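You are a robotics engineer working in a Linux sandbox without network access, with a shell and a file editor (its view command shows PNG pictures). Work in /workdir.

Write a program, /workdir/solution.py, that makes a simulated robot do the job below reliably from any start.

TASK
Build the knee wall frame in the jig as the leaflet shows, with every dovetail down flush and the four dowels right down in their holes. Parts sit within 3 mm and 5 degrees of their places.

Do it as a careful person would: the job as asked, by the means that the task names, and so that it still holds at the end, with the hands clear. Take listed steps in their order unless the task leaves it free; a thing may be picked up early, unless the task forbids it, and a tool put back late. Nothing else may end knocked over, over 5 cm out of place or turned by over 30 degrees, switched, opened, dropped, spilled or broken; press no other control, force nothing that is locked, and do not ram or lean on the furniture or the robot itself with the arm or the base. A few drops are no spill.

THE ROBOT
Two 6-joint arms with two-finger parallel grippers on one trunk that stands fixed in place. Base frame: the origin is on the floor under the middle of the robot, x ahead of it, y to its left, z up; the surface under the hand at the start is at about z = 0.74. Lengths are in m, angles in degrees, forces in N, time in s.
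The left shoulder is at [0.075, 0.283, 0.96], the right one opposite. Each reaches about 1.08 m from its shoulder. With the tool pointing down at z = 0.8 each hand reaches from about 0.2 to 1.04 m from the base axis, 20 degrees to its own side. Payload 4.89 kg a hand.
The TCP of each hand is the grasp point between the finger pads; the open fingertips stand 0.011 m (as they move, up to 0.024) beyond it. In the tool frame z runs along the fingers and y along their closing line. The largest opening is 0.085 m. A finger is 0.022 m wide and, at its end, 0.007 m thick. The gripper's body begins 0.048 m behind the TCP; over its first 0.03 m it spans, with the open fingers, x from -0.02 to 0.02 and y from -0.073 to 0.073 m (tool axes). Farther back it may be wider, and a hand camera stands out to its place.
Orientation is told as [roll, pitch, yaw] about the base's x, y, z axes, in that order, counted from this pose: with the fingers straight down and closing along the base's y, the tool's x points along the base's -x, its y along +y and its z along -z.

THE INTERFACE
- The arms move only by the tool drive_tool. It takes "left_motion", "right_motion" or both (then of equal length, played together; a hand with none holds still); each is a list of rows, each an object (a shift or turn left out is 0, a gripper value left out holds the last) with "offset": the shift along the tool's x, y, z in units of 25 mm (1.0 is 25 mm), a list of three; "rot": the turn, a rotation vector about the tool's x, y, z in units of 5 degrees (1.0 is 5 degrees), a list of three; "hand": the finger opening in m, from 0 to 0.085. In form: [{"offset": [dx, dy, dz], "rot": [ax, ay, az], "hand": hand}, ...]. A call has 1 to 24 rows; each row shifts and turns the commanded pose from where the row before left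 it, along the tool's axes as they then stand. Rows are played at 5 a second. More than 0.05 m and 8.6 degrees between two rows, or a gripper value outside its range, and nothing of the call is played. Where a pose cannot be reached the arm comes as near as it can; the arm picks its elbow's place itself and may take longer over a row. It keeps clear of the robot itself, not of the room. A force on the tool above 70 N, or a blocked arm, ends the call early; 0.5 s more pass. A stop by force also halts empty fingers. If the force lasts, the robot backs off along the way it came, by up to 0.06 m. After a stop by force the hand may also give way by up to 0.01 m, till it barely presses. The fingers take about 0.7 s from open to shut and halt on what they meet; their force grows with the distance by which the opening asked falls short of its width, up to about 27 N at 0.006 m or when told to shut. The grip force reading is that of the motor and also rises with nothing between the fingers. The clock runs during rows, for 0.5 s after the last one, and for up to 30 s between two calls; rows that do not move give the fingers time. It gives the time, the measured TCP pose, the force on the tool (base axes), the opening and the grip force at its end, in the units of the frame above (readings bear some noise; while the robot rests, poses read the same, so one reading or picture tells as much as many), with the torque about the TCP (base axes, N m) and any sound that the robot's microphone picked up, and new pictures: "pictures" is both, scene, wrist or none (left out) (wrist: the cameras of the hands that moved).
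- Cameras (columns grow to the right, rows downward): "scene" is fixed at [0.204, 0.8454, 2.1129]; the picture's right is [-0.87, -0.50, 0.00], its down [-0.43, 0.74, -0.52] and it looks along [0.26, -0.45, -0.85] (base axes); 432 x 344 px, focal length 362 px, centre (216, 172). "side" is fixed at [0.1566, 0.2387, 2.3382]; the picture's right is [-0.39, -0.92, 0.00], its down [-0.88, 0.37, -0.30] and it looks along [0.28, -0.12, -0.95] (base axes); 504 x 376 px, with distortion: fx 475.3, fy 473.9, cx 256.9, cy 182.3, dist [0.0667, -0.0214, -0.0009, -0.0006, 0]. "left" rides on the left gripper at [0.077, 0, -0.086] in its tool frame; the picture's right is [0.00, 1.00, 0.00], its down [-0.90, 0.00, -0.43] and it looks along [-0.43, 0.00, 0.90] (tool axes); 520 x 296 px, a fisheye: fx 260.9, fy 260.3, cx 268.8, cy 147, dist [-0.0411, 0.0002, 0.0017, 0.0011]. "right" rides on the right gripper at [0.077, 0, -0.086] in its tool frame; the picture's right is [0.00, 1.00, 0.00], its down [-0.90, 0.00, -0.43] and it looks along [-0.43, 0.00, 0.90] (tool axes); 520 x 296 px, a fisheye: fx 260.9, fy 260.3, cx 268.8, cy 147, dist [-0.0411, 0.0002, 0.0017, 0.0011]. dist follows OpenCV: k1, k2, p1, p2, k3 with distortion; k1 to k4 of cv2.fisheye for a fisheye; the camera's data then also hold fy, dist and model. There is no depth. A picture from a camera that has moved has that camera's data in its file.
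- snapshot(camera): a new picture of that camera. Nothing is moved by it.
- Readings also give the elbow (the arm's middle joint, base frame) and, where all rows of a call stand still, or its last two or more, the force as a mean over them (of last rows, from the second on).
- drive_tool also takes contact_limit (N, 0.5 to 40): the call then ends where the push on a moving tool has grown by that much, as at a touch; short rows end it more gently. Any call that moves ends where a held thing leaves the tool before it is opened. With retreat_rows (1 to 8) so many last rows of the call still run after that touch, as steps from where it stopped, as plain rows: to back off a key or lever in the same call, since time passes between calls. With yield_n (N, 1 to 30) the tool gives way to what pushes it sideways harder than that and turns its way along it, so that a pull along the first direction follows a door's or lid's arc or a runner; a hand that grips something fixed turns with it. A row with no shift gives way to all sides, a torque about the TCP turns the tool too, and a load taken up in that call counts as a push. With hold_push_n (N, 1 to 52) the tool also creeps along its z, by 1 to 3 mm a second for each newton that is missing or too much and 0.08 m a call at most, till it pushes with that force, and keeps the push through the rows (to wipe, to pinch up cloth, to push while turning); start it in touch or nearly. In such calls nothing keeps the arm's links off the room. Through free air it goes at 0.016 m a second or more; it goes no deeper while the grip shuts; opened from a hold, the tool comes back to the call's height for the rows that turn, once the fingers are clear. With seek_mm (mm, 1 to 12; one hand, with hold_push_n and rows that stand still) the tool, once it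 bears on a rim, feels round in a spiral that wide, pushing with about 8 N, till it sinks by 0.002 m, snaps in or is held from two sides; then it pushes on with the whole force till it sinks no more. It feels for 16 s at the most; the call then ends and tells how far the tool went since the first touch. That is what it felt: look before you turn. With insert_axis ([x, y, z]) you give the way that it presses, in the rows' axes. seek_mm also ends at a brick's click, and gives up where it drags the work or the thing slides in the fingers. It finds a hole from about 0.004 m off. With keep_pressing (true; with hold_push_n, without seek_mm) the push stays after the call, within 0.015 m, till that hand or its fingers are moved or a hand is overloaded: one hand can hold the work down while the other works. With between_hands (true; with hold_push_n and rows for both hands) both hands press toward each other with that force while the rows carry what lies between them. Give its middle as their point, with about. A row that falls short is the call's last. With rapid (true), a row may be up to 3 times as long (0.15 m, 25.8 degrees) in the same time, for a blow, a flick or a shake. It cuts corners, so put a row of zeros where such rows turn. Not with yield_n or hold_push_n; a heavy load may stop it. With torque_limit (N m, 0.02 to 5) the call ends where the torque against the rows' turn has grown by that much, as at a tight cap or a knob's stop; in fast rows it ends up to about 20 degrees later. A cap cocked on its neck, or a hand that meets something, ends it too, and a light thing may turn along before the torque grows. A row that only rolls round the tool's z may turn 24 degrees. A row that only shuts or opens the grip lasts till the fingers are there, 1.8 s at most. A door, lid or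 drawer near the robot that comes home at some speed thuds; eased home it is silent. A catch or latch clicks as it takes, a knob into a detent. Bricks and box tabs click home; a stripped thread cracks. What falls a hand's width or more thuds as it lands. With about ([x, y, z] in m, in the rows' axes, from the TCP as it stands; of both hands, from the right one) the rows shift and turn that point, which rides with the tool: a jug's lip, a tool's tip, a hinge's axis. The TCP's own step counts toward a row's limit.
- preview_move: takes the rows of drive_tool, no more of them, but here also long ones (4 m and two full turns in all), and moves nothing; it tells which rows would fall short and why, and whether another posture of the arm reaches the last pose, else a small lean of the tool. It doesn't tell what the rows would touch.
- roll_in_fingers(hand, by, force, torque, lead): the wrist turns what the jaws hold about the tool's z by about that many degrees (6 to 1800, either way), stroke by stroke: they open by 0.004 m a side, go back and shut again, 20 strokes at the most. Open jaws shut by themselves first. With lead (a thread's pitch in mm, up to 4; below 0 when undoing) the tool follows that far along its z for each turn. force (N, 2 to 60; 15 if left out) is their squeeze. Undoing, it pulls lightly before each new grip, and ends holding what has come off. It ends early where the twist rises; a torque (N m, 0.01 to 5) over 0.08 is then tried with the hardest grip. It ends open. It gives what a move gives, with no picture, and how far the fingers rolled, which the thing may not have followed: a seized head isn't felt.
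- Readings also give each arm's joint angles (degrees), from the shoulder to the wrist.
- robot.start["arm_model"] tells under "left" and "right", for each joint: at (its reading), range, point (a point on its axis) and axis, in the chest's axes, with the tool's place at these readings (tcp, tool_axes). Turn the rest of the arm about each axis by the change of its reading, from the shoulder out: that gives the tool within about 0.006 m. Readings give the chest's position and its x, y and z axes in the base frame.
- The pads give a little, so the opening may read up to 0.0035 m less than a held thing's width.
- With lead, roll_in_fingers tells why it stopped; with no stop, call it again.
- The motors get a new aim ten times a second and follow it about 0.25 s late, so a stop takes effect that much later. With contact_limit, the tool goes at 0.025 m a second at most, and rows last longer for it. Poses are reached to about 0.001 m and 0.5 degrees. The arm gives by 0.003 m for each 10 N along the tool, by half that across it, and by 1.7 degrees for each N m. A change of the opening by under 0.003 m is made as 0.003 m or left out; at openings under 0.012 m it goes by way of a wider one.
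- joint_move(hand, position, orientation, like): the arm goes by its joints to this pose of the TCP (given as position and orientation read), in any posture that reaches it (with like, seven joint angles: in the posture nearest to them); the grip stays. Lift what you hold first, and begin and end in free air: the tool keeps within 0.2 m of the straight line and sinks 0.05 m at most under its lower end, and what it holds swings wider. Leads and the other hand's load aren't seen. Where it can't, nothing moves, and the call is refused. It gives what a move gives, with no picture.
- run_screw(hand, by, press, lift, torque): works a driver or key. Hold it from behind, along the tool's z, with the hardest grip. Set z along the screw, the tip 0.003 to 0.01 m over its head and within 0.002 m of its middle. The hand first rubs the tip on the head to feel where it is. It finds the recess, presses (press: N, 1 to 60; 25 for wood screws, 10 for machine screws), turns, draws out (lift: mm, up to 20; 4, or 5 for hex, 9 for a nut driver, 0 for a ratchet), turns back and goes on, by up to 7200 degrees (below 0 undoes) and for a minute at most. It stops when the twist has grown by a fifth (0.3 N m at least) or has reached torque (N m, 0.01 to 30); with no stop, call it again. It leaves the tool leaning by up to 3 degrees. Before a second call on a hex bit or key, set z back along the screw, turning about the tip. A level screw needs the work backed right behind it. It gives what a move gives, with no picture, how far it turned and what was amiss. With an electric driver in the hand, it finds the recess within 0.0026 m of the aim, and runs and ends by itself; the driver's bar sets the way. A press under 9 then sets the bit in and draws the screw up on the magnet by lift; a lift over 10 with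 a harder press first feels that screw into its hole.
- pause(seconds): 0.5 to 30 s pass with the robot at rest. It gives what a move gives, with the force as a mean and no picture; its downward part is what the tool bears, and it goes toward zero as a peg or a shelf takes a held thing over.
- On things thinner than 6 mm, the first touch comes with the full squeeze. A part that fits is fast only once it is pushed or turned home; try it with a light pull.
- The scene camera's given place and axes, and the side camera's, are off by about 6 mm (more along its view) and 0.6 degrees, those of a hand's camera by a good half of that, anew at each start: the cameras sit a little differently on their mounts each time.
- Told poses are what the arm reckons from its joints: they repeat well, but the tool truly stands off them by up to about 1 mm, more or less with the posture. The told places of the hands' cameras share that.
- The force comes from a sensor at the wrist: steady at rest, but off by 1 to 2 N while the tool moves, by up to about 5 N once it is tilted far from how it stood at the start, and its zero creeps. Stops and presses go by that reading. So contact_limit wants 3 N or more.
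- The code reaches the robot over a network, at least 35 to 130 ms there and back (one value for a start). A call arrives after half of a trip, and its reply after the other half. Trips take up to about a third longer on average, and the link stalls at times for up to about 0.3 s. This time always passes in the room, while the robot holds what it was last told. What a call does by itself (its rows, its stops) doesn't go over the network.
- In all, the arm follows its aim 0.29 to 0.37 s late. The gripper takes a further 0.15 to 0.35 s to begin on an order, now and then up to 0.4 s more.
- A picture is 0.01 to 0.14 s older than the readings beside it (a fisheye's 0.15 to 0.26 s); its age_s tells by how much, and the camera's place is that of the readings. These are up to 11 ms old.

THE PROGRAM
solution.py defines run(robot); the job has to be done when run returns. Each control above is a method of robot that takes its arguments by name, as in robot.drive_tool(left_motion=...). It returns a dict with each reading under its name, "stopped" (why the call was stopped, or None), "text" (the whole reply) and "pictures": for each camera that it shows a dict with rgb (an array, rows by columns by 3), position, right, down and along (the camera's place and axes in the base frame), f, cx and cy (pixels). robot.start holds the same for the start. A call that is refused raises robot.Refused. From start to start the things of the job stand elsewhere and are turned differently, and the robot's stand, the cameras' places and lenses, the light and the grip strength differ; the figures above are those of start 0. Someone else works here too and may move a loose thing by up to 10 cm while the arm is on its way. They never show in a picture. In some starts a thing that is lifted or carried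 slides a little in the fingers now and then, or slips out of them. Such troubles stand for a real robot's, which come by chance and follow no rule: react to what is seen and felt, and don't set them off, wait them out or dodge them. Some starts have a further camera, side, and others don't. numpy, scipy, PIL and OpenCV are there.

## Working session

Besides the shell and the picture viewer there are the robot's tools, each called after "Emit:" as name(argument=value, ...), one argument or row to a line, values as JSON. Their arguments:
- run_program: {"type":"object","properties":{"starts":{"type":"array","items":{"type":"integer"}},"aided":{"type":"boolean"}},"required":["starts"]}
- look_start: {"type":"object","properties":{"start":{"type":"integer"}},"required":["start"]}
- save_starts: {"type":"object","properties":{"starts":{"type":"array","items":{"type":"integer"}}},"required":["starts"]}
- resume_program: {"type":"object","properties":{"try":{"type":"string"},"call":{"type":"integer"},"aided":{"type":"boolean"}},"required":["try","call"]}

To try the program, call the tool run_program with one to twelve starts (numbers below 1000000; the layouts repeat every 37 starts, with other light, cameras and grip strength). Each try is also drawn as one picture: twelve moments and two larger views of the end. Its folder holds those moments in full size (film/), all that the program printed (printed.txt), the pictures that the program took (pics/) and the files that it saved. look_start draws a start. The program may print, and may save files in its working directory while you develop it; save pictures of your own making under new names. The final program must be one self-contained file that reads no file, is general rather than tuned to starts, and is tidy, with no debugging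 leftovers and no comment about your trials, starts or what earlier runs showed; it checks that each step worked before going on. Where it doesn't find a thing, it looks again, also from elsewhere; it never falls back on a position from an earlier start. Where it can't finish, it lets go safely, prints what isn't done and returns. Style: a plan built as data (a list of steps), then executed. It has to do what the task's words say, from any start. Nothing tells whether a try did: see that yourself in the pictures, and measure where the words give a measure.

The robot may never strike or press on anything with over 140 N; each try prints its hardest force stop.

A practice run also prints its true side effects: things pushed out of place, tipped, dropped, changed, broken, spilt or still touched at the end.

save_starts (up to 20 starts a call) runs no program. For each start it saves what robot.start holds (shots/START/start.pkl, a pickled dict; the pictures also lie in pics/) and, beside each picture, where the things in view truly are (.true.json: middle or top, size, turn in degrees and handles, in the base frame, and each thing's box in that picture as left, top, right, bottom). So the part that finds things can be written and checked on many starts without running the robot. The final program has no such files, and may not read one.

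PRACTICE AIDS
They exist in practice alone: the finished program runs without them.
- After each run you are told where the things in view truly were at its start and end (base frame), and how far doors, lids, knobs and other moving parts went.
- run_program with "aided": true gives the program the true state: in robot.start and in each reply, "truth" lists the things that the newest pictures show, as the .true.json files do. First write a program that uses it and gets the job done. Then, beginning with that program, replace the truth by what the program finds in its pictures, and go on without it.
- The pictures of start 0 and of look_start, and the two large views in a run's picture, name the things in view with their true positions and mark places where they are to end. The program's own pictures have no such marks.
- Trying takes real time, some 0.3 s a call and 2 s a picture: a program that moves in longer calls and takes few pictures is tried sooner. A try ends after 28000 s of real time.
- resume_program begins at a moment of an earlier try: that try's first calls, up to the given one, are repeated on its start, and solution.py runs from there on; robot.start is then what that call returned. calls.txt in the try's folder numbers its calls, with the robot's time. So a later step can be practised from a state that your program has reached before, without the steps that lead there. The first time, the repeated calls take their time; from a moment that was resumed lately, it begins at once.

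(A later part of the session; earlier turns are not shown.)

```bash
cd /workdir && cat src/b_vis.py
```

```text
# ---------------------------------------------------------------- pictures

def fingertip_reach(opening):
    """How far the fingertips stand beyond the TCP."""
    return 0.024 - 0.0572 * (0.995 - np.sqrt(1 - (opening / 0.1144 - 0.1) ** 2))


@dataclass(eq=False)
class Camera:
    """What is learnt about a hand camera: the error of its mount and the colour it gives the table."""
    mount: np.ndarray
    grey: np.ndarray


class View:
    """One picture of a hand camera, with the tool's pose at that moment."""

    def __init__(self, camera, picture, tool, opening):
        self.camera, self.lens, self.tool, self.rgb = camera, picture, tool, picture["rgb"]
        axes = np.array([picture["right"], picture["down"], picture["along"]]).T
        self.told = compose(Rotation.from_matrix(axes).as_matrix(), picture["position"])
        self.field = np.zeros(self.rgb.shape[:2], np.uint8)
        cv2.circle(self.field, (round(picture["cx"]), round(picture["cy"])), round(1.04 * picture["f"]), 1, -1)
        self.field[[0, 1, -2, -1]] = self.field[:, [0, 1, -2, -1]] = 0
        self.clear = self.field & ~self._fingers(opening)

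    def _fingers(self, opening):
        tip, pad = fingertip_reach(opening), opening / 2
        finger = [(0.013, pad - 0.003, tip + 0.002), (0.013, pad + 0.010, tip + 0.002),
                  (0.016, pad + 0.015, tip - 0.035), (0.016, pad - 0.003, tip - 0.045)]
        links = [(0.02, pad - 0.001, tip - 0.04), (0.02, pad + 0.034, tip - 0.039),
                 (0.02, 0.075, -0.08), (0.02, 0.006, -0.07)]
        mask = np.zeros_like(self.field)
        for hull, side in product((finger, links), (1, -1)):
            corners = [(k * x, side * y, z) for x, y, z in hull for k in (1, -1)]
            pixels = self.project(apply(inverse(self.pose) @ self.tool, corners))
            cv2.fillConvexPoly(mask, cv2.convexHull(pixels.astype(np.int32)), 1)
        return mask

    @property
    def pose(self):
        return self.told @ self.camera.mount

    @property
    def image(self):
        """The picture in units of the table's grey."""
        return self.rgb / self.camera.grey.astype(np.float32)

    def project(self, points):
        """Pixel indices (column, row) of points in the camera's frame."""
        lens = self.lens
        radius = np.hypot(points[..., 0], points[..., 1]) + 1e-12
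        angle = np.minimum(np.arctan2(radius, points[..., 2]), 1.4)
        scale = angle * np.polyval([*lens["dist"][::-1], 1], angle ** 2) / radius
        return np.stack([lens["cx"] - 0.5 + lens["f"] * scale * points[..., 0],
                         lens["cy"] - 0.5 + lens["fy"] * scale * points[..., 1]], axis=-1).astype(np.float32)

    def look_at(self, points):
        """The colour at a grid of points in the base frame, and which of them are in clear view."""
        pixels = self.project(apply(inverse(self.pose), points))
        return (cv2.remap(self.image, pixels, None, cv2.INTER_LINEAR),
                cv2.remap(self.clear, pixels, None, cv2.INTER_NEAREST) > 0)


def table_grey(views):
    grid = Grid((0.7, 0), (0.4, 0.65), 0.01)
    colours = np.vstack([colour[seen] for colour, seen in (view.look_at(grid.at(TABLE)) for view in views)])
    warmth = colours[:, 0] / (colours[:, 2] + 1e-3)
    cool = colours[warmth < np.median(warmth)]
    low, high = np.percentile(cool[:, 1], (60, 85))
    return np.median(cool[(cool[:, 1] >= low) & (cool[:, 1] <= high)], axis=0) * views[0].camera.grey


# ---------------------------------------------------------------- fitting shapes to edges

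@dataclass
class Match:
    """How far (in pixels) the edges in a picture lie from those of a thing, and what moves them."""
    offset: np.ndarray
    weight: np.ndarray
    found: np.ndarray
    crosswise: np.ndarray
    by_thing: np.ndarray
    by_camera: np.ndarray


def step_height(drop, shape, held):
    """How strong an edge is. A held thing lies in the hand's shade, so any change of colour counts."""
    return np.linalg.norm(drop, axis=-1) * 0.7 if held or shape.colour is None else drop @ shape.colour


def match_edges(view, image, camera, thing, reach, held):
    """Looks across each of the thing's edges for the strongest step within reach pixels."""
    shape, relative = thing.shape, inverse(camera) @ thing.pose
    edges = shape.edges(inverse(relative)[:3, 3])
    rotation, focal = relative[:3, :3], view.lens["f"]
    points = apply(relative, edges.points)
    pixels = view.project(points)
    seen = cv2.remap(view.field if held else view.clear, pixels[None], None, cv2.INTER_NEAREST)[0] > 0
    if seen.sum() < 4:
        return None
    points, pixels, rays = points[seen], pixels[seen], unit(points[seen])
    normal = unit(np.cross(rays, edges.along[seen] @ rotation.T))
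    normal *= np.sign(np.sum(normal * (edges.outward[seen] @ rotation.T), axis=1))[:, None]
    across = view.project(rays + normal / focal) - pixels
    along = view.project(rays + np.cross(normal, rays) / focal) - pixels
    steps = np.arange(-reach - 1, reach + 1.01, 0.25, dtype=np.float32)
    lines = pixels[:, None] + steps[:, None] * across[:, None]
    profile = sum(cv2.remap(image, lines + k * along[:, None], None, cv2.INTER_CUBIC) for k in (-1, 0, 1)) / 3
    drop = step_height(profile[:, :-6] - profile[:, 6:], shape, held)
    peak = np.clip(drop.argmax(axis=1), 1, drop.shape[1] - 2)
    before, top, after = (drop[np.arange(len(peak)), peak + k] for k in (-1, 0, 1))
    found = (top > shape.contrast) & (top >= before) & (top >= after)
    offset = steps[3:-3][peak] + 0.125 * np.clip((before - after) / (before - 2 * top + after - 1e-9), -1, 1)
    gain = normal * focal / np.linalg.norm(points, axis=1)[:, None]
    own = gain @ rotation
    return Match(offset, edges.weight[seen], found, edges.crosswise[seen],
                 np.c_[own, np.radians(np.cross(edges.points[seen], own))],
                 -np.c_[gain, np.radians(np.cross(points, gain))])


def fit(views, things, reaches=(6, 4, 3, 2, 2), calibrate=False, held=False):
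    """Moves the things, and with calibrate the camera mounts, until their edges lie on those seen.

    Each thing's support is then the share of its edges that the pictures bear out.
    """
    cameras = list(dict.fromkeys(view.camera for view in views))
    wobble = (3e-4,) * 3 + (0.04,) * 3 if len(views) > 1 else (1e-6,) * 6
    mount = (0.004, 0.004, 0.007) + (0.5,) * 3 if calibrate else (1e-6,) * 6
    slack = np.array([thing.slack for thing in things] + [wobble] * len(views) + [mount] * len(cameras))
    twists = np.zeros(slack.shape)
    poses, mounts = [thing.pose for thing in things], [camera.mount for camera in cameras]
    images = [view.image for view in views]
    for reach in reaches:
        normal, gradient = np.diag(slack.ravel() ** -2.0), -(twists / slack ** 2).ravel()
        tally = np.zeros((len(things), 2, 2))
        for (v, view), (t, thing) in product(enumerate(views, len(things)), enumerate(things)):
            match = match_edges(view, images[v - len(things)], view.pose @ twisted(twists[v]), thing, reach, held)
            if match is None:
                continue
            blocks = (t, v, len(things) + len(views) + cameras.index(view.camera))
            columns = np.concatenate([6 * block + np.arange(6) for block in blocks])
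            jacobian = np.hstack([match.by_thing, match.by_camera, match.by_camera])
            scale = reach / 4
            weight = match.weight * match.found / (scale ** 2 + match.offset ** 2)
            normal[np.ix_(columns, columns)] += jacobian.T @ (jacobian * weight[:, None])
            gradient[columns] += jacobian.T @ (weight * match.offset)
            near = match.found & (np.abs(match.offset) < 0.6 * reach)
            np.add.at(tally[t], match.crosswise.astype(int), np.c_[match.weight * near, match.weight])
        twists += np.linalg.solve(normal, gradient).reshape(-1, 6)
        for thing, start, twist, counts in zip(things, poses, twists, tally):
            thing.pose = start @ twisted(twist)
            thing.support = counts[:, 0] / (counts[:, 1] + 0.3)
        for camera, start, twist in zip(cameras, mounts, twists[-len(cameras):]):
            camera.mount = start @ twisted(twist)


def scan(views, thing, poses, straddle, held=False):
    """Puts the thing at the one of many poses at which its edges show best."""
    poses, scores = np.array(poses), np.zeros((len(poses), 2, 2))
    for view in views:
        image = cv2.GaussianBlur(view.image, (0, 0), 1.5)
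        edges = thing.shape.edges(apply(inverse(thing.pose), view.pose[:3, 3]))
        groups = np.c_[edges.crosswise, ~edges.crosswise] * edges.weight[:, None]
        for first in range(0, len(poses), 1000):
            relative = inverse(view.pose) @ poses[first:first + 1000]
            inner, outer = (view.project((edges.points + k * straddle * edges.outward) @ relative[:, :3, :3].mT
                                         + relative[:, None, :3, 3]) for k in (-1, 1))
            seen = cv2.remap(view.field if held else view.clear, outer, None, cv2.INTER_NEAREST)
            drop = cv2.remap(image, inner, None, cv2.INTER_LINEAR) - cv2.remap(image, outer, None, cv2.INTER_LINEAR)
            strength = np.tanh(step_height(drop, thing.shape, held) / 0.3) * seen
            scores[first:first + 1000] += np.dstack([strength @ groups, seen @ groups])
    thing.pose = poses[np.sum(scores[..., 0] / (scores[..., 1] + 3), axis=1).argmax()]


def slipped_poses(tool, grip):
    """The ways in which a held thing can have slid and tipped between the pads."""
    shifts = np.zeros((41, 19, 4, 4))
    shifts[..., 0, 3], shifts[..., 2, 3] = np.mgrid[-0.03:0.03:41j, -0.012:0.024:19j]
    return tool @ np.vstack([shifts.reshape(-1, 4, 4) + pose(pitch=pitch) for pitch in range(-30, 31, 2)]) @ grip


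# ---------------------------------------------------------------- searching the table

class Grid:
    """A level raster over the table: rows run along y, columns along x."""

    def __init__(self, middle, half_size, cell=0.002):
        self.cell, self.corner = cell, np.subtract(middle, half_size)
        self.xy = np.dstack(np.meshgrid(*(np.arange(0, 2 * half, cell) for half in half_size))) + self.corner

    def at(self, z):
        return np.dstack([self.xy, np.full(self.xy.shape[:2], z)]).astype(np.float32)

    def fill(self, layer, corners, value):
        cv2.fillPoly(layer, [np.round((corners[:, :2] - self.corner) / self.cell).astype(np.int32)], value)

    def mean(self, layer, corners):
        mask = np.zeros(layer.shape, np.uint8)
        self.fill(mask, corners, 1)
        return cv2.mean(layer, mask)[0]


def woodiness(colour):
    return ramp(colour[..., 0] - 0.4 * colour[..., 2], 0.7, 1.05)


def yellowness(colour):
    return ramp((colour[..., 1] - colour[..., 2]) / (colour[..., 1] + 0.2), 0.3, 0.45)


def orangeness(colour):
    return ramp((colour[..., 0] - colour[..., 1]) / (colour[..., 0] + 0.1), 0.17, 0.26)


def evidence(views, points, quality):
    """A colour quality at a grid of points, one layer for each view; not a number where unseen."""
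    return np.array([np.where(seen, quality(colour), np.nan) for colour, seen in
                     (view.look_at(points) for view in views)], np.float32)


def agreed(layers):
    """What all views that see a point agree on: only a surface at that very point passes."""
    return np.nan_to_num(np.fmin.reduce(layers, axis=0))


def averaged(layers):
    return np.nansum(layers, axis=0) / (np.isfinite(layers).sum(axis=0) + 0.3)


def footprint(thing, margin=0.0):
    square = np.array([(1, 1, 0), (-1, 1, 0), (-1, -1, 0), (1, -1, 0)])
    return apply(thing.pose, square * (thing.shape.length / 2 + margin, thing.shape.width / 2 + margin, 0))


def find_jig(views):
    grid = Grid((0.65, 0), (0.5, 0.7), 0.004)
    yellow = averaged(evidence(views, grid.at(BOARD + 0.018), yellowness)).astype(np.float32)
    stencil, best = Grid((0, 0), (0.362, 0.362), grid.cell), (0.4, None)
    for yaw in range(-44, 45, 2):
        kernel = np.zeros(stencil.xy.shape[:2], np.float32)
        for outline in JIG.outlines:
            stencil.fill(kernel, apply(pose(yaw=yaw), np.pad(outline, ((0, 0), (0, 1)))), 1)
        _, score, _, (column, row) = cv2.minMaxLoc(cv2.filter2D(yellow, -1, kernel / kernel.sum()))
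        if score > best[0]:
            best = score, Thing(JIG, pose(*grid.xy[row, column], FRAME_TOP, yaw=yaw))
    return best[1]


def find_leaflet(views, jig):
    """Looks for the leaflet in the strip of table behind the jig."""
    places = product(np.arange(0.24, 0.44, 0.008), np.arange(-0.1, 0.45, 0.008), range(-12, 13, 3))
    poses = [jig.pose @ pose(x, y, TABLE - FRAME_TOP, yaw=yaw) for x, y, yaw in places]
    leaflet = Thing(LEAFLET, poses[0])
    scan(views, leaflet, poses, 0.006)
    fit(views, [leaflet])
    return leaflet


def bar_scores(layer, cell, length, width):
    """For each cell, how well a bar along x with its middle there explains the layer."""
    def band(long, wide, dx=0.0, dy=0.0):
        size = tuple(2 * round(side / cell / 2 - 0.5) + 1 for side in (long, wide))
        return np.roll(cv2.blur(layer, size), (round(dy / cell), round(dx / cell)), axis=(0, 1))

    inside = np.minimum(*(band(length / 2 - 0.015, width - 0.01, k * (length / 4 - 0.008)) for k in (1, -1)))
    tips = sum(band(0.01, 0.014, k * (length / 2 - 0.008)) - band(0.01, 0.014, k * (length / 2 + 0.007))
               for k in (1, -1))
    sides = sum(band(length - 0.03, 0.006, 0, k * (width / 2 + 0.005)) for k in (1, -1))
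    return 0.6 * inside + 0.2 * tips - 0.35 * sides


def find_bars(grid, layer, length, width=WIDTH):
    """Yields (score, x, y, yaw) of the best places for a bar of this size, the best first."""
    rows, columns = np.nonzero(cv2.erode(layer, np.ones((7, 7))) > 0.5)
    if not len(rows):
        return []
    found = []
    for yaw in np.arange(0, 180, np.clip(0.8 / length, 1.5, 6)):
        turn = cv2.getRotationMatrix2D((0, 0), yaw, 1)
        cells = np.c_[columns, rows] @ turn[:, :2].T
        turn[:, 2] = 40 - cells.min(axis=0)
        size = np.ptp(cells, axis=0).astype(int) + 80
        scores = bar_scores(cv2.warpAffine(layer, turn, tuple(size)), grid.cell, length, width)
        peaks = np.argwhere((scores > 0.5) & (scores == cv2.dilate(scores, np.ones((15, 15)))))
        places = (peaks[:, ::-1] - turn[:, 2]) @ turn[:, :2] * grid.cell + grid.corner
        found += [(scores[tuple(peak)], *place, yaw) for peak, place in zip(peaks, places)]
    return sorted(found, reverse=True)


def socket_pattern(views, thing):
    """How much darker the places of the thing's sockets are than those where it should have none."""
    places = list(product({x for x, _ in thing.shape.sockets} | {0}, (1, -1)))
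    if thing.shape is END_STUD:
        places += product((-0.088, 0.088), (1, -1))
    patch = np.array(list(product((-0.004, 0, 0.004), (0.009, 0.012), (0,))))
    points = np.array([apply(thing.pose, patch * (1, side, 1) + (x, 0, 0)) for x, side in places], np.float32)
    light = averaged(evidence(views, points, lambda colour: colour[..., 0]))
    light, cut = light.mean(axis=1), np.array([place in thing.shape.sockets for place in places])
    if not cut.any():
        return 1.0
    return float(np.mean(light[~cut]) + np.min(light[~cut])) / 2 - np.mean(light[cut])


def find_timbers(views, grid, top, wanted, known=()):
    """Upright timbers of the wanted shapes with their tops at this height, other than known ones."""
    layer = agreed(evidence(views, grid.at(top), woodiness))
    for thing in known:
        grid.fill(layer, footprint(thing, 0.002), 0)
    timbers = []
    for length in sorted({shape.length for shape in wanted}, reverse=True):
        shapes = [shape for shape in dict.fromkeys(wanted) if shape.length == length]
        missing = sum(shape.length == length for shape in wanted)
        for _, x, y, yaw in find_bars(grid, layer, length):
            options = [Thing(shape, pose(x, y, top, yaw=yaw + turn)) for shape in shapes for turn in (0, 180)]
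            if not missing or grid.mean(layer, footprint(options[0], -0.012)) < 0.6:
                continue
            timber = max(options, key=lambda option: socket_pattern(views, option))
            fit(views, [timber])
            if min(timber.support) > 0.7:
                grid.fill(layer, footprint(timber, 0.004), 0)
                timbers.append(timber)
                missing -= 1
    return timbers


def find_racked_dowels(views, grid, known=()):
    """Dowels that stand in the rack: thin orange things that all views see at one spot."""
    layer = np.mean([averaged(evidence(views, grid.at(RACKED_DOWEL_TOP - depth), orangeness))
                     for depth in (0.008, 0.018, 0.028)], axis=0).astype(np.float32)
    for thing in known:
        grid.fill(layer, footprint(thing, 0.008), 0)
    spots = cv2.blur(layer, (3, 3)) - cv2.blur(layer, (17, 17))
    dowels = []
    for row, column in np.argwhere((spots > 0.45) & (spots == cv2.dilate(spots, np.ones((13, 13))))):
        dowel = Thing(RACKED_DOWEL, pose(*grid.xy[row, column], RACKED_DOWEL_TOP), (0.005, 0.005) + (1e-5,) * 4)
        fit(views, [dowel], (3, 2, 2))
        if dowel.support[0] > 0.65:
            dowels.append(dowel)
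    return dowels
```

```bash
cd /workdir && cat src/c_arm.py
```

```text
# ---------------------------------------------------------------- arms

class Setback(Exception):
    """A step did not go as it should."""


def yaw_and_lean(tool):
    """Splits the tool's orientation into a turn about the vertical and a lean (a rotation vector)."""
    x, y, z, w = Rotation.from_matrix((tool @ FINGERS_DOWN)[:3, :3]).as_quat()
    yaw = np.degrees(2 * np.arctan2(z, w))
    return yaw, twist_between(pose(yaw=yaw), tool @ FINGERS_DOWN)[3:]


class Arm:
    """One arm with its gripper and camera. Both arms share the robot's latest reply."""

    def __init__(self, robot, name, reply):
        self.robot, self.name, self.reply = robot, name, reply
        self.side = 1 if name == "left" else -1
        self.camera = Camera(np.eye(4), np.ones(3))
        model = robot.start["arm_model"][name]
        self.real_joints = np.any(model["axis"], axis=1)
        self.axes = unit(np.array(model["axis"])[self.real_joints])
        self.pivots = np.array(model["point"])[self.real_joints] + reply["chest position"]
        self.rest = np.array(model["at"])[self.real_joints]
        self.limits = np.array(model["range"])[self.real_joints] + (4, -4)
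        self.limits[2, 0] = 18
        self.rest_tool = compose(np.array(model["tool_axes"]).T, np.add(model["tcp"], reply["chest position"]))

    def reading(self, name):
        return self.reply[f"{self.name}_{name}"]

    @property
    def tool(self):
        return pose(*self.reading("position"), *self.reading("orientation")) @ FINGERS_DOWN

    def joints_for(self, tool):
        """Joint angles for a tool pose, and whether they reach it within their limits."""
        joints, weight = self.rest.copy(), np.array([1, 1, 1, 0.005, 0.005, 0.005])
        for _ in range(30):
            chain, axes, pivots = np.eye(4), [], []
            for axis, pivot, angle in zip(self.axes, self.pivots, joints - self.rest):
                axes.append(chain[:3, :3] @ axis)
                pivots.append(apply(chain, pivot))
                turn = cv2.Rodrigues(axis * np.radians(angle))[0]
                chain = chain @ compose(turn, pivot - turn @ pivot)
            now = chain @ self.rest_tool
            error = (twist_between(now, tool).reshape(2, 3) @ now[:3, :3].T).ravel() * weight
            if np.abs(error).max() < 2e-4:
                break
            jacobian = np.c_[np.radians(np.cross(axes, now[:3, 3] - pivots)), axes].T * weight[:, None]
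            change = np.linalg.solve(jacobian.T @ jacobian + 3e-8 * np.eye(6), jacobian.T @ error)
            joints += change * min(1, 30 / np.abs(change).max())
            joints[2] = max(joints[2], 3)
        joints[5] = wrap(joints[5])
        within = np.all((joints > self.limits[:, 0]) & (joints < self.limits[:, 1]))
        return joints, bool(within and np.abs(error).max() < 2e-4)

    def reaches(self, *tools):
        return all(self.joints_for(tool)[1] for tool in tools)

    def _path(self, start, goal, stride):
        """Poses on a straight line, turning the way round that the last joint allows."""
        (yaw, lean), (goal_yaw, goal_lean) = yaw_and_lean(start), yaw_and_lean(goal)
        sense = -np.sign(self.axes[5] @ self.rest_tool[:3, 2])
        wrist_turn = sense * (self.joints_for(goal)[0][5] - self.joints_for(start)[0][5])
        turn, shift = wrist_turn + wrap(goal_yaw - yaw - wrist_turn), goal[:3, 3] - start[:3, 3]
        count = max(np.linalg.norm(shift) / stride, np.hypot(turn, np.linalg.norm(goal_lean - lean)) / 7.5, 1)
        return [pose(*start[:3, 3] + k * shift, yaw=yaw + k * turn)
                @ twisted(np.r_[0, 0, 0, lean + k * (goal_lean - lean)]) @ FINGERS_DOWN
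                for k in np.linspace(0, 1, int(np.ceil(count)) + 1)[1:]]

    def _drive(self, rows, **options):
        try:
            self.reply.update(self.robot.drive_tool(**{f"{self.name}_motion": rows}, **options))
        except self.robot.Refused as refusal:
            raise Setback(f"the {self.name} arm refused a move: {refusal}") from refusal
        return self.reply["stopped"]

    def _follow(self, goals, stride, opening=None, **options):
        """Goes through the goals and tells why it stopped early, if it did."""
        path = [self.tool]
        for goal in goals:
            path += self._path(path[-1], goal, stride)
        twists = [twist_between(*pair) for pair in zip(path, path[1:] + path[-1:])]
        rows = [{"offset": (twist[:3] / 0.025).tolist(), "rot": (twist[3:] / 5).tolist()} for twist in twists]
        if opening is not None:
            rows[0]["hand"] = opening
        for first in range(0, len(rows), 24):
            stopped = self._drive(rows[first:first + 24], **options)
            if stopped:
                return stopped
        return None

    def move(self, *goals, stride=0.04, opening=None):
        stopped = self._follow(goals, stride, opening)
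        if stopped:
            raise Setback(f"the {self.name} arm was stopped: {stopped}")

    def settle(self, goal):
        """Moves to the goal and takes up what error is left."""
        for _ in range(3):
            self.move(goal, stride=0.02)
            error = np.abs(twist_between(self.tool, goal))
            if error[:3].max() < 0.0007 and error[3:].max() < 0.4:
                return
        if error[:3].max() > 0.003 or error[3:].max() > 1.5:
            raise Setback(f"the {self.name} arm does not get to its goal")

    def feel(self, goal, force, stride=0.003):
        """Moves gently toward the goal and tells whether something stopped it."""
        return bool(self._follow([goal], stride, contact_limit=force))

    def set_fingers(self, opening):
        self._drive([{"hand": opening}, {}])

    def look(self):
        self._drive([{}], pictures="wrist")
        return View(self.camera, self.reply["pictures"][self.name], self.tool, self.reading("finger_gap"))

    def rise(self):
        if self.tool[2, 3] < TRAVEL_HEIGHT - 0.01:
            goal = raised(self.tool, TRAVEL_HEIGHT - self.tool[2, 3])
            while not self.reaches(goal) and goal[0, 3] > 0.6:
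                goal = pose(x=-0.02) @ goal
            self.move(raised(self.tool, min(0.04, goal[2, 3] - self.tool[2, 3])), goal)

    def look_from(self, x, y, z, yaw, tilt):
        """Takes a picture with the camera at this place."""
        self.rise()
        self.move(pose(x, y, z, pitch=tilt, yaw=yaw) @ FINGERS_DOWN @ pose(-0.077, 0, 0.086), opening=WIDE_OPEN)
        return self.look()

    def park(self):
        goal = pose(0.35, 0.62 * self.side, 1.1) @ FINGERS_DOWN
        if np.linalg.norm(self.tool[:3, 3] - goal[:3, 3]) > 0.03:
            self.rise()
            self.move(goal)
```

```bash
cd /workdir && cat src/d_job.py; cat src/devtail.py
```

```text
# ---------------------------------------------------------------- the job

@dataclass(eq=False)
class Route:
    """How to bring a part to its place: the arm, its pose at the grasp, and the part's two poses."""
    cost: float
    arm: Arm
    part: Thing
    start: np.ndarray
    grasp: np.ndarray
    grip: np.ndarray
    seat: np.ndarray


def backed_off(tool, distance):
    return tool @ pose(z=-distance)


class Builder:
    def __init__(self, robot, plan):
        reply = dict(robot.start)
        self.arms = [Arm(robot, name, reply) for name in ("right", "left")]
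        self.todo, self.done = list(plan), []
        self.jig, self.leaflet, self.loose, self.carrying = None, None, [], None

    # Finding things

    def use(self, arm):
        for other in self.arms:
            if other is not arm:
                other.park()
        return arm

    def sweep(self, arm):
        """Pictures of the jig and of the arm's own side of the table."""
        side, middle = arm.side, 0.05 + 0.45 * arm.side
        stations = [(0.55, 0.05 + 0.1 * side, 1.24, 0, 20), (0.72, middle - 0.16 * side, 1.2, 0, 0),
                    (0.72, middle + 0.1 * side, 1.2, 0, 5), (0.65, middle - 0.05 * side, 1.15, 0, 20),
                    (0.45, middle + 0.18 * side, 1.22, 0, 15), (0.42, middle - 0.1 * side, 1.22, 0, 20),
                    (0.62, middle - 0.05 * side, 1.15, 90 * side, 15)]
        views = [self.use(arm).look_from(*station) for station in stations]
        arm.camera.grey = table_grey(views)
        return views

    def study_jig(self, arm):
        """Close pictures of the stops from opposite sides, which show up the camera's mounting error."""
        views = []
        for x, yaws in ((-0.181, (90, -90)), (0.181, (-90, 90))):
            middle = apply(self.jig.pose, (x, 0.19 * arm.side, 0))
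            views += [arm.look_from(middle[0], middle[1] - 0.077 * np.sign(yaw), 1.0, yaw, 5) for yaw in yaws]
        return views

    def survey(self):
        views = []
        for arm in self.arms:
            views += self.sweep(arm)
            self.jig = self.jig or find_jig(views)
            if self.jig:
                views += self.study_jig(arm)
        if not self.jig:
            raise Setback("the jig is not to be seen")
        fit(views, [self.jig], (12, 8, 8, 6, 4, 3, 2), calibrate=True)
        self.take_stock(views)
        timbers = [part for part in self.loose if isinstance(part.shape, Timber)]
        fit(views, [self.jig] + timbers, (4, 3, 2, 2, 2), calibrate=True)
        if min(self.jig.support) < 0.6:
            self.jig = None
            raise Setback("the jig does not look as it should")

    def take_stock(self, views):
        grid = Grid((0.72, 0.03), (0.5, 0.87))
        wanted = [step.shape for step in self.todo if isinstance(step.shape, Timber)]
        timbers = find_timbers(views, grid, TABLE + HEIGHT, wanted)
        self.loose = timbers + find_racked_dowels(views, grid, timbers)
        self.leaflet = find_leaflet(views, self.jig)

    def search(self):
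        self.take_stock([view for arm in self.arms for view in self.sweep(arm)])

    # Choosing a way

    def seat(self, step):
        rise = DOWEL_LENGTH - HOLE_DEPTH if step.shape is DOWEL else 0
        return self.jig.pose @ pose(step.x, step.y, rise, yaw=step.yaw)

    def carry_height(self, shape):
        """The height of a carried part's top at which it clears all that stands in the jig."""
        return FRAME_TOP + shape.height + (0.04 if shape is DOWEL else 0.022)

    def clears_leaflet(self, tool):
        return not LEAFLET.contains(apply(inverse(self.leaflet.pose) @ tool, HAND_POINTS), 0.012)

    def round_leaflet(self, tool, shape):
        """A waypoint, if one is needed, from which the hand and the part can swing clear of the leaflet."""
        front = apply(self.leaflet.pose, [(0, k * LEAFLET.half_width, 0) for k in (1, -1)])[:, 0].min()
        overhang = tool[0, 3] + max(shape.length / 2, 0.1) - front
        return [pose(x=-overhang) @ tool] if overhang > 0.01 and shape is not DOWEL else []

    def route(self, part, step):
        """The most upright grasp with which one arm can both take the part and set it."""
        shape, options = step.shape, []
        turns, rolls = (shape.symmetries, (0,)) if shape is DOWEL else ((0,), (0, 10, -10, 18, -18))
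        for arm, turn, flip, tilt, roll in product(self.arms, turns, (0, 180), range(-20, 51, 10), rolls):
            start, grip = part.pose @ pose(yaw=turn), inverse(pose(yaw=flip) @ shape.grasp(tilt))
            grasp = start @ inverse(grip) @ pose(roll=roll)
            stretch = np.linalg.norm(grasp[:2, 3] - arm.pivots[0, :2])
            cost = abs(tilt) + 6 * abs(roll) + 20 * stretch + abs(wrap(heading(grasp) + 180)) / 40
            options.append((cost, arm, start, grasp, grip))
        for cost, arm, start, grasp, grip in sorted(options, key=lambda option: option[0]):
            lift = self.carry_height(shape) - part.pose[2, 3]
            if np.linalg.norm(backed_off(grasp, 0.14)[:3, 3] - arm.pivots[0]) > 1.0 or not self.clears_leaflet(grasp):
                continue
            if not arm.reaches(raised(grasp, 0.02), self.lifted(arm, grasp, lift), backed_off(grasp, LOOK_BACK)):
                continue
            seats = [self.seat(step) @ pose(yaw=turn) for turn in shape.symmetries]
            for seat in sorted(seats, key=lambda seat: abs(wrap(heading(seat @ inverse(grip)) + 180))):
                tool = seat @ inverse(grip)
                if self.clears_leaflet(tool) and arm.reaches(raised(tool, 0.09), tool, backed_off(tool, LOOK_BACK)):
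                    haul = np.linalg.norm(seat[:2, 3] - part.pose[:2, 3])
                    swing = abs(wrap(heading(seat) - heading(start)))
                    return Route(cost + 20 * haul + swing / 30, arm, part, start, grasp, grip, seat)
        return None

    @staticmethod
    def lifted(arm, grasp, lift):
        """Straight above the grasp, or as little nearer to the robot as its reach demands."""
        inward = unit((arm.pivots[0] - grasp[:3, 3]) * (1, 1, 0))
        goals = [pose(*inward * nearer) @ raised(grasp, lift) for nearer in (0, 0.015, 0.03)]
        return next((goal for goal in goals if arm.reaches(goal)), goals[-1])

    def choose(self, step):
        """The part for this step, such that its twin can still be set as well."""
        parts = [part for part in self.loose if part.shape.name == step.shape.name]
        twins = [other for other in self.todo if other is not step and other.shape is step.shape]
        routes = [route for route in (self.route(part, step) for part in parts) if route]
        if not routes:
            raise Setback(f"no {step.shape.name} is in sight and in reach")
        if len(parts) == 2 and len(twins) == 1:
            for route in routes:
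                rest = self.route(parts[route.part is parts[0]], twins[0])
                route.cost += rest.cost if rest else 1000
        return min(routes, key=lambda route: route.cost)

    # Handling a part

    def fetch(self, step):
        route = self.choose(step)
        arm, part, shape = self.use(route.arm), route.part, step.shape
        arm.rise()
        above = backed_off(route.grasp, LOOK_BACK)
        arm.move(*self.round_leaflet(above, shape), above, opening=shape.opening)
        part.pose = route.start
        fit([arm.look()], [part], (8, 6, 4, 3, 2, 2))
        if part.support[0] < 0.7 or part.support[1] < (0.3 if shape is DOWEL else 0.7):
            self.loose.remove(part)
            raise Setback(f"the {shape.name} is no longer where it was")
        route.grasp = part.pose @ inverse(route.start) @ route.grasp
        arm.settle(backed_off(route.grasp, 0.045))
        if arm.feel(route.grasp, 8, stride=0.005):
            arm.move(backed_off(arm.tool, 0.05))
            raise Setback(f"the fingers met something on the way to the {shape.name}")
        arm.set_fingers(0)
        self.carrying = route
        self.check_hold()
        if shape is DOWEL:
            route.grip = centred(inverse(arm.tool) @ part.pose)
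        else:
            self.measure_grip()
        arm.move(raised(route.grasp, 0.03), stride=0.01)
        self.check_hold()
        arm.move(self.lifted(arm, route.grasp, self.carry_height(shape) - part.pose[2, 3]), stride=0.02)
        self.check_hold()

    def check_hold(self):
        route = self.carrying
        if abs(route.arm.reading("finger_gap") - route.part.shape.width) > 0.004:
            raise Setback(f"the {route.part.shape.name} is not in the fingers")

    def measure_grip(self):
        """Finds how the part sits in the fingers, and returns the picture."""
        route = self.carrying
        view = route.arm.look()
        self.check_hold()
        shape = DOWEL if route.part.shape.name == DOWEL.name else route.part.shape
        held = Thing(shape, view.tool @ route.grip, (0.0002 if shape is DOWEL else 0.003, 0.0005, 0.003, 0.3, 3, 0.3))
        fit([view], [held], (6, 4, 3, 2, 2), held=True)
        if min(held.support) < 0.6:
            scan([view], held, slipped_poses(view.tool, route.grip), 0.0012, held=True)
            fit([view], [held], (6, 4, 3, 2, 2), held=True)
        if min(held.support) < 0.4:
            raise Setback(f"the {shape.name} cannot be made out in the fingers")
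        route.grip = centred(inverse(view.tool) @ held.pose)
        return view

    def holding_at(self, matrix):
        return matrix @ inverse(self.carrying.grip)

    def carry(self, step):
        """Brings the part over its place, first away from the leaflet if it lay beside it."""
        route = self.carrying
        goal = raised(route.seat, self.carry_height(step.shape) - route.seat[2, 3])
        if step.shape is DOWEL:
            goal = goal @ pose(*-0.025 * unit(inverse(route.grip)[:3, 0] * (1, 1, 0)))
        tool = route.arm.tool
        detour = self.round_leaflet(tool, step.shape) if np.linalg.norm((tool @ route.grip - goal)[:2, 3]) > 0.05 else []
        route.arm.move(*detour, self.holding_at(goal), stride=0.03)
        self.check_hold()

    def insert(self, step):
        route, shape = self.carrying, step.shape
        arm, view = route.arm, self.measure_grip()
        if shape is DOWEL:
            hole = Thing(HOLE, raised(route.seat, HOLE_DEPTH - DOWEL_LENGTH), (0.003, 0.003) + (1e-5,) * 4)
            fit([view], [hole], (5, 3, 2, 2))
            if min(hole.support) > 0.6:
                route.seat = raised(hole.pose, DOWEL_LENGTH - HOLE_DEPTH)
        travel = {DOWEL: HOLE_DEPTH, PLATE: 0.025}.get(shape, HEIGHT)
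        arm.settle(self.holding_at(raised(route.seat, travel + 0.005)))
        arm.feel(self.holding_at(raised(route.seat, -0.004)), shape.push)
        if shape is not DOWEL:
            self.measure_grip()
        if not self.is_seated(shape, arm.tool @ route.grip, route.seat):
            arm.move(raised(arm.tool, self.carry_height(shape) - (arm.tool @ route.grip)[2, 3]), stride=0.01)
            raise Setback(f"the {shape.name} did not go right down")

    @staticmethod
    def is_seated(shape, matrix, seat):
        ends = np.array([(k * shape.length / 2, 0, 0) for k in (1, -1)])
        error = np.abs(apply(matrix, ends) - apply(seat, ends)).max(axis=0)
        return error[:2].max() < 0.004 and error[2] < 0.003

    def release(self):
        route, self.carrying = self.carrying, None
        route.part.pose = route.arm.tool @ route.grip
        route.arm.set_fingers(route.part.shape.opening)
        route.arm.move(backed_off(route.arm.tool, 0.04), backed_off(route.arm.tool, LOOK_BACK), stride=0.02)
        return route

    def set_part(self, step):
        if not self.carrying:
            self.fetch(step)
        self.carry(step)
        self.insert(step)
        route = self.release()
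        shape = SET_DOWEL if step.shape is DOWEL else step.shape
        seen = Thing(shape, route.seat, (0.001, 0.001, 0.005, 0.3, 1, 0.5))
        fit([route.arm.look()], [seen], (4, 3, 2, 2))
        self.loose.remove(route.part)

    def recover(self):
        route = self.carrying
        if route and abs(route.arm.reading("finger_gap") - route.part.shape.width) > 0.004:
            self.carrying = None
            self.loose.remove(route.part)
            route.arm.set_fingers(route.part.shape.opening)
        if self.jig and not self.carrying:
            self.search()

    def attempt(self, action, *arguments):
        for _ in range(ATTEMPTS):
            try:
                action(*arguments)
                return True
            except Setback as setback:
                print(f"Setback: {setback}.")
            try:
                self.recover()
            except Setback as setback:
                print(f"Setback while recovering: {setback}.")
        return False

    def build(self):
        if self.attempt(self.survey):
            while self.todo and self.attempt(self.set_part, self.todo[0]):
                self.done.append(self.todo.pop(0))
        if self.carrying:
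            self.release()
        for arm in self.arms:
            arm.park()


def centred(grip):
    """The pads centre a held thing and square it up; it keeps its shift along them and its tilt."""
    across, up = np.array([0, np.sign(grip[1, 1]), 0]), unit(grip[:3, 2] * (1, 0, 1))
    return compose(np.c_[np.cross(across, up), across, up], grip[:3, 3] * (1, 0, 1))


def run(robot):
    builder = Builder(robot, build_plan())
    builder.build()
    for step in builder.todo:
        print(f"Not done: {step}.")
    if not builder.todo:
        print("The frame is built and dowelled.")


# ======== development logging
import pickle as _pk, time as _tm, traceback as _tb, builtins as _bi
_LOG, _REC = [], []
def _log(*a): _LOG.append(' '.join(str(x) for x in a))
def _f(v, k=1000, n=1): return '[' + ' '.join(f'{x*k:.{n}f}' for x in np.ravel(v)) + ']'
def _p(m): return _f(m[:3, 3]) + _f(Rotation.from_matrix(m[:3, :3]).as_euler('xyz', degrees=True), 1)
class _Proxy:
    def __init__(s, r): s.r, s.start, s.Refused, s.n = r, r.start, r.Refused, 0
    def __getattr__(s, name):
        def call(**kw):
            s.n += 1
            try: R = getattr(s.r, name)(**kw)
            except s.Refused as e:
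                _REC.append(str(e)); _log(f'#{s.n} REFUSED', e); raise
            c = dict(R); c['pictures'] = {k: {a: b for a, b in v.items() if a != 'rgb'} for k, v in (R.get('pictures') or {}).items()}; _REC.append(c)
            h = 'left' if 'left_motion' in kw else 'right'
            o = {k: v for k, v in kw.items() if 'motion' not in k}
            if 'pictures' in o: _log(f'#{s.n} pic {h}', [(t['name'][:5], t['centre'], t['yaw'], t['tilt']) for t in R.get('truth', []) if np.linalg.norm(np.subtract(t['centre'], R[h + '_position'])[:2]) < 0.06] or '')
            else: _log(f'#{s.n} {h[0]} t{R["t"]:.0f} n{len(kw.get(h + "_motion", []))}', _f(R[h + '_position']), _f(R[h + '_orientation'], 1), 'F' + _f(R[h + '_contact_force'], 1), 'T' + _f(R[h + '_wrist_torque'], 1, 2), f'g{R[h + "_finger_gap"]*1000:.1f}', o or '', R['stopped'] or '')
            return R
        return call
_fit = fit
_quiet = [0]
def fit(views, things, *a, **k):
    P = [t.pose for t in things]; _fit(views, things, *a, **k)
    if k.get('calibrate'): _log('   calib', _p(things[0].pose), _f(things[0].support, 1, 2), [_f(twist_between(np.eye(4), c.mount) * [1e3, 1e3, 1e3, 1, 1, 1], 1, 2) for c in dict.fromkeys(v.camera for v in views)])
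    elif not _quiet[0]:
        for t, p in zip(things, P):
            _log('   fit', 'held' if k.get('held') else '', getattr(t.shape, 'name', type(t.shape).__name__), 'moved', _f(twist_between(p, t.pose) * [1e3, 1e3, 1e3, 1, 1, 1], 1, 2), 'sup', _f(t.support, 1, 2), _p(t.pose), ('tool ' + _p(inverse(views[0].tool) @ t.pose)) if k.get('held') else '')
def _wrap(cls, name, before=None, after=None):
    old = getattr(cls, name)
    def new(s, *a, **k):
        if before: before(s, *a)
        r = old(s, *a, **k)
        if after: after(s, r, *a)
        return r
    setattr(cls, name, new)
def _q(n): _quiet[0] += n
_wrap(Builder, 'take_stock', lambda s, *a: _q(1), lambda s, r, *a: (_q(-1), _log('   stock', '; '.join(t.shape.name[:5] + _p(t.pose) for t in s.loose))))
_wrap(Builder, 'set_part', lambda s, st: _log('==', st))
_wrap(Builder, 'choose', None, lambda s, r, st: _log('   route', r.arm.name, 'cost', round(r.cost), 'grip', _p(r.grip), 'grasp', _p(r.grasp @ FINGERS_DOWN), 'seat', _p(r.seat)))
def print(*a): _log('!!', *a); _bi.print(*[str(x)[:150] for x in a])
_run = run
def run(robot):
    t0 = _tm.process_time()
    try: _run(_Proxy(robot))
    except BaseException: _log(_tb.format_exc()); _bi.print(_tb.format_exc()[-600:])
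    finally:
        _log('cpu', round(_tm.process_time() - t0))
        open('log.txt', 'w').write('\n'.join(_LOG) + '\n')
        st = dict(robot.start); st['pictures'] = {}
        _pk.dump((st, _REC), open('rec.pkl', 'wb'))
```

```bash
cd /workdir && cat tmp/mvs.py tmp/dv.py tmp/rp.py src/stat.py tmp/t3.py; ls tmp runs shots | head -120
```

```text
exec(open('/workdir/tmp/dv.py').read())
import time
def relief(views, grid, hi=0.17, win=7):
    heights=np.arange(TABLE+0.02,TABLE+hi,0.002); C=[];W=[]
    ims=[]
    for v in views:
        im=v.image; L=np.log(im.mean(axis=2)+0.1)
        det=cv2.GaussianBlur(L,(0,0),0.7)-cv2.GaussianBlur(L,(0,0),3)
        det=det/np.sqrt(cv2.GaussianBlur(det**2,(0,0),3)+0.01**2)
        wood=ramp((im[...,0]-im[...,2])/(im[...,0]+0.1),0.08,0.16)*ramp(im[...,0],0.45,0.7)
        ims.append(np.dstack([det,wood,L,v.clear]).astype(np.float32))
    for z in heights:
        P=grid.at(z)
        S=np.array([cv2.remap(im,v.project(apply(inverse(v.pose),P)),None,cv2.INTER_LINEAR) for v,im in zip(views,ims)])
        seen=(S[...,3]>0.99).astype(np.float32); n=seen.sum(0)
        d=S[...,0]*seen
        pair=(d.sum(0)**2-(d**2).sum(0))/np.maximum(n-1,1); own=(d**2).sum(0)
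        ncc=cv2.blur(pair,(win,win))/(cv2.blur(own,(win,win))+0.3)
        wood=1-((1-S[...,1])*seen).sum(0)
        Lm=(S[...,2]*seen).sum(0)/np.maximum(n,1); sd=np.sqrt((((S[...,2]-Lm)*seen)**2).sum(0)/np.maximum(n-1,1))
        C.append((ncc-1.0*cv2.blur(sd,(3,3)))*(wood>0.3)*(n>=3))
    C=np.array(C); return heights[C.argmax(0)],C.max(0)
def show(H,C,thr=0.2):
    im=cv2.applyColorMap((ramp(H,0.74,0.90)*255).astype(np.uint8),cv2.COLORMAP_TURBO)[...,::-1].copy(); im[C<thr]=0
    return cv2.resize(im[::-1],None,fx=2,fy=2,interpolation=cv2.INTER_NEAREST)
if __name__=='__main__':
    out=[]
    for run,i,c in (('008_start8',2,(0.49,-0.117)),('008_start8',0,(0.67,-0.25)),('008_start7',0,(0.7,0.3))):
        r=Run(run); V=r.site(i); t=time.time(); H,C=relief(V,Grid(c,(0.24,0.24))); print(time.time()-t)
        out.append(np.vstack([show(H,C),cv2.resize(np.dstack([(ramp(C,0,1)*255).astype(np.uint8)[::-1]]*3),None,fx=2,fy=2)]))
    Image.fromarray(np.hstack(out)).save('/workdir/tmp/m.png')
import sys; sys.path.insert(0,'/workdir/tmp')
exec(open('/workdir/main.py').read())
from rp import *
class Run:
    def __init__(s,run):
        s.st,s.rec=load(run); s.log=open(f'/workdir/runs/{run}/log.txt').read()
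        L=[l for l in s.log.split('\n') if 'calib' in l][-1]
        s.cams={h:Camera(twisted(np.array(m.split(),float)*[1e-3,1e-3,1e-3,1,1,1]),np.ones(3)) for h,m in zip(('right','left'),re.findall(r"'\[(.*?)\]'",L))}
        j=re.findall(r"\[(.*?)\]",L); s.jig=pose(*np.array(j[0].split(),float)/1e3,*np.array(j[1].split(),float))
        s.n=[k+1 for k,r in enumerate(s.rec) if isinstance(r,dict) and r['pictures']]
        for h,c in s.cams.items(): c.grey=table_grey([s.view(n) for n in s.n if h in s.rec[n-1]['pictures']][:7] if 0 else [s.view(n) for n in [n for n in s.n if h in s.rec[n-1]['pictures']][:7]])
    def view(s,n):
        r=s.rec[n-1]; h,p=pic(r); return View(s.cams[h],p,pose(*r[h+'_position'],*r[h+'_orientation'])@FINGERS_DOWN,r[h+'_finger_gap'])
    def site(s,i):
        L=s.log.split('SITE')[i+1].split('DROP')[0]
        return [s.view(int(x)) for x in re.findall(r'#(\d+) pic',L)]
def rect(v,P,hx,hy,res=0.00025):
    g=Grid((0,0),(hx,hy),res); pts=apply(P,g.at(0)).astype(np.float32)
    px=v.project(apply(inverse(v.pose),pts)); im=cv2.remap(v.rgb,px,None,cv2.INTER_CUBIC)
    for k in range(-20,21):
        c=int(round((k*0.01+hx)/res)); r=int(round((k*0.01+hy)/res))
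        if 0<=c<im.shape[1]: im[:6,c]=(255,0,0); im[-6:,c]=(255,0,0)
        if 0<=r<im.shape[0]: im[r,:6]=(255,0,0); im[r,-6:]=(255,0,0)
    return im[::-1]
import pickle,glob,re,numpy as np
from PIL import Image
def load(run):
    d=f'/workdir/runs/{run}'
    st,rec=pickle.load(open(d+'/rec.pkl','rb'))
    files=sorted([f for f in glob.glob(d+'/pics/*.png') if not f.split('/')[-1].startswith('000')],key=lambda f:int(f.split('/')[-1].split('_')[0]))
    k=0
    for r in rec:
        if isinstance(r,dict):
            for h,p in r['pictures'].items():
                assert files[k].endswith(h+'.png'),(files[k],h)
                p['file']=files[k]; k+=1
    return st,rec
def pic(r):
    h,p=list(r['pictures'].items())[0]
    p['rgb']=np.array(Image.open(p['file']).convert('RGB')); return h,p
if __name__=='__main__':
    import sys
    from mont import mont
    st,rec=load(sys.argv[1])
    mont([pic(rec[int(n)-1])[1]['file'] for n in sys.argv[4:]],'/workdir/tmp/m.png',int(sys.argv[2]),float(sys.argv[3]),0)

def _circle(b, arm, site):
    _log('   SITE', _f(site))
    for yaw in (0, 50, 100, 150, -150, -100, -50):
        for pull in (0, 0.04, 0.08, 0.12, 0.2):
            goal = pose(site[0] - pull, site[1], 0.99, yaw=yaw) @ pose(-0.04) @ FINGERS_DOWN
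            if arm.reaches(goal) and b.clears_leaflet(goal):
                arm.rise(); arm.move(goal, opening=WIDE_OPEN); arm.look(); break
def _recover(s):
    route = s.carrying
    if route and abs(route.arm.reading("finger_gap") - route.part.shape.width) > 0.004:
        s.carrying = None; s.loose.remove(route.part)
        site = route.arm.tool[:3, 3]
        route.arm.set_fingers(route.part.shape.opening)
        _circle(s, route.arm, site)
        near = sorted([t for t in route.arm.reply['truth'] if route.part.shape.name in t['name']], key=lambda t: np.linalg.norm(np.subtract(t['centre'], site)[:2]))
        _log('   DROP', route.part.shape.name, 'from', _p(route.start), 'site', _f(site), [(t['centre'], t['yaw'], t['tilt']) for t in near[:2]])
    if s.jig and not s.carrying: s.search()
Builder.recover = _recover
ATTEMPTS = 3
def _build(s):
    s.attempt(s.survey)
    while s.todo:
        try: s.choose(s.todo[0]); s.attempt(s.set_part, s.todo[0])
        except Setback: pass
        if s.carrying: s.release()
        s.todo.pop(0)
Builder.build = _build
import sys,pickle,time
sys.path.insert(0,'/workdir/tmp')
exec(open('/workdir/main.py').read())
from lay import truth
class R: pass
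Arm.park=lambda s:0
NM={s.name.split()[-1] if s is NOGGING else s.name:s for s in TIMBERS}
rng=np.random.default_rng(int(sys.argv[1]))
for s in range(37):
    r=R(); r.start=pickle.load(open(f'/workdir/shots/{s}/start.pkl','rb')); b=Builder(r,build_plan()); T=truth(s)
    d=min([t['centre'] for t in T if 'dowel' in t['name']],key=lambda c:c[1]); b.jig=Thing(JIG,pose(d[0]-0.27,d[1]+0.198,FRAME_TOP))
    b.leaflet=Thing(LEAFLET, b.jig.pose@pose(0.30,0.22,TABLE-FRAME_TOP))
    for t in T:
        if 'dowel' in t['name']: b.loose.append(Thing(RACKED_DOWEL,pose(*t['centre'][:2],0.81)))
        else: b.loose.append(Thing([v for k,v in NM.items() if k in t['name']][0],pose(*t['centre'][:2],0.803,yaw=t['yaw']+180*rng.integers(2))))
    out=[]; t0=time.time()
    for arm in b.arms:
        arm.look_from=lambda x,y,z,yaw,tilt,arm=arm: arm.reaches(pose(x, y, z, pitch=tilt, yaw=yaw) @ FINGERS_DOWN @ pose(-0.077, 0, 0.086))
        arm.park=lambda:0
        table_grey=lambda v:0
        ok=b.sweep(arm)+b.study_jig(arm)
        if not all(ok): out.append(f'views {arm.name} {ok}')
    while b.todo:
        st=b.todo[0]
        try:
            ro=b.choose(st); b.loose.remove(ro.part)
            yaw,lean=yaw_and_lean(ro.grasp)
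            if np.abs(lean).max()>1 or ro.cost>500: out.append(f'{st.shape.name[:4]}:{ro.arm.name[0]} y{wrap(yaw):.0f} l{lean[0]:.0f},{lean[1]:.0f}'+(' TWIN' if ro.cost>500 else ''))
        except Setback as e: out.append('FAIL '+str(st))
        b.todo.pop(0)
    print(s,round(time.time()-t0),' | '.join(out))
runs:
003_start6
004_start0
005_start0
006_start10
006_start14
006_start16
006_start17
006_start24
006_start29
006_start3
006_start33
006_start34
006_start36
006_start4
006_start6
007_start0
007_start3
007_start6
008_start1
008_start10
008_start11
008_start12
008_start13
008_start14
008_start2
008_start4
008_start5
008_start7
008_start8
008_start9
009_start4

shots:
0
1
10
11
12
13
14
15
16
17
18
19
2
20
21
22
23
24
25
26
27
28
29
3
30
31
32
33
34
35
36
4
5
6
7
8
9

tmp:
C.pkl
a.png
b.png
base.py
cal10.pkl
cal14.pkl
cal16.pkl
cal17.pkl
cal24.pkl
cal29.pkl
cal3.pkl
cal33.pkl
cal34.pkl
cal36.pkl
cal4.pkl
cal6.pkl
cam.py
col.py
d1.py
dv.py
exp_head.py
fm.py
geo.py
lay.png
lay.py
m.png
m1.png
m_scene.png
m_side.png
map10.png
map14.png
map16.png
map17.png
map24.png
map29.png
map3.png
map33.png
map34.png
map36.png
map4.png
map6.png
mont.py
mvs.py
reach.py
rp.py
s0_left.png
s0_right.png
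```

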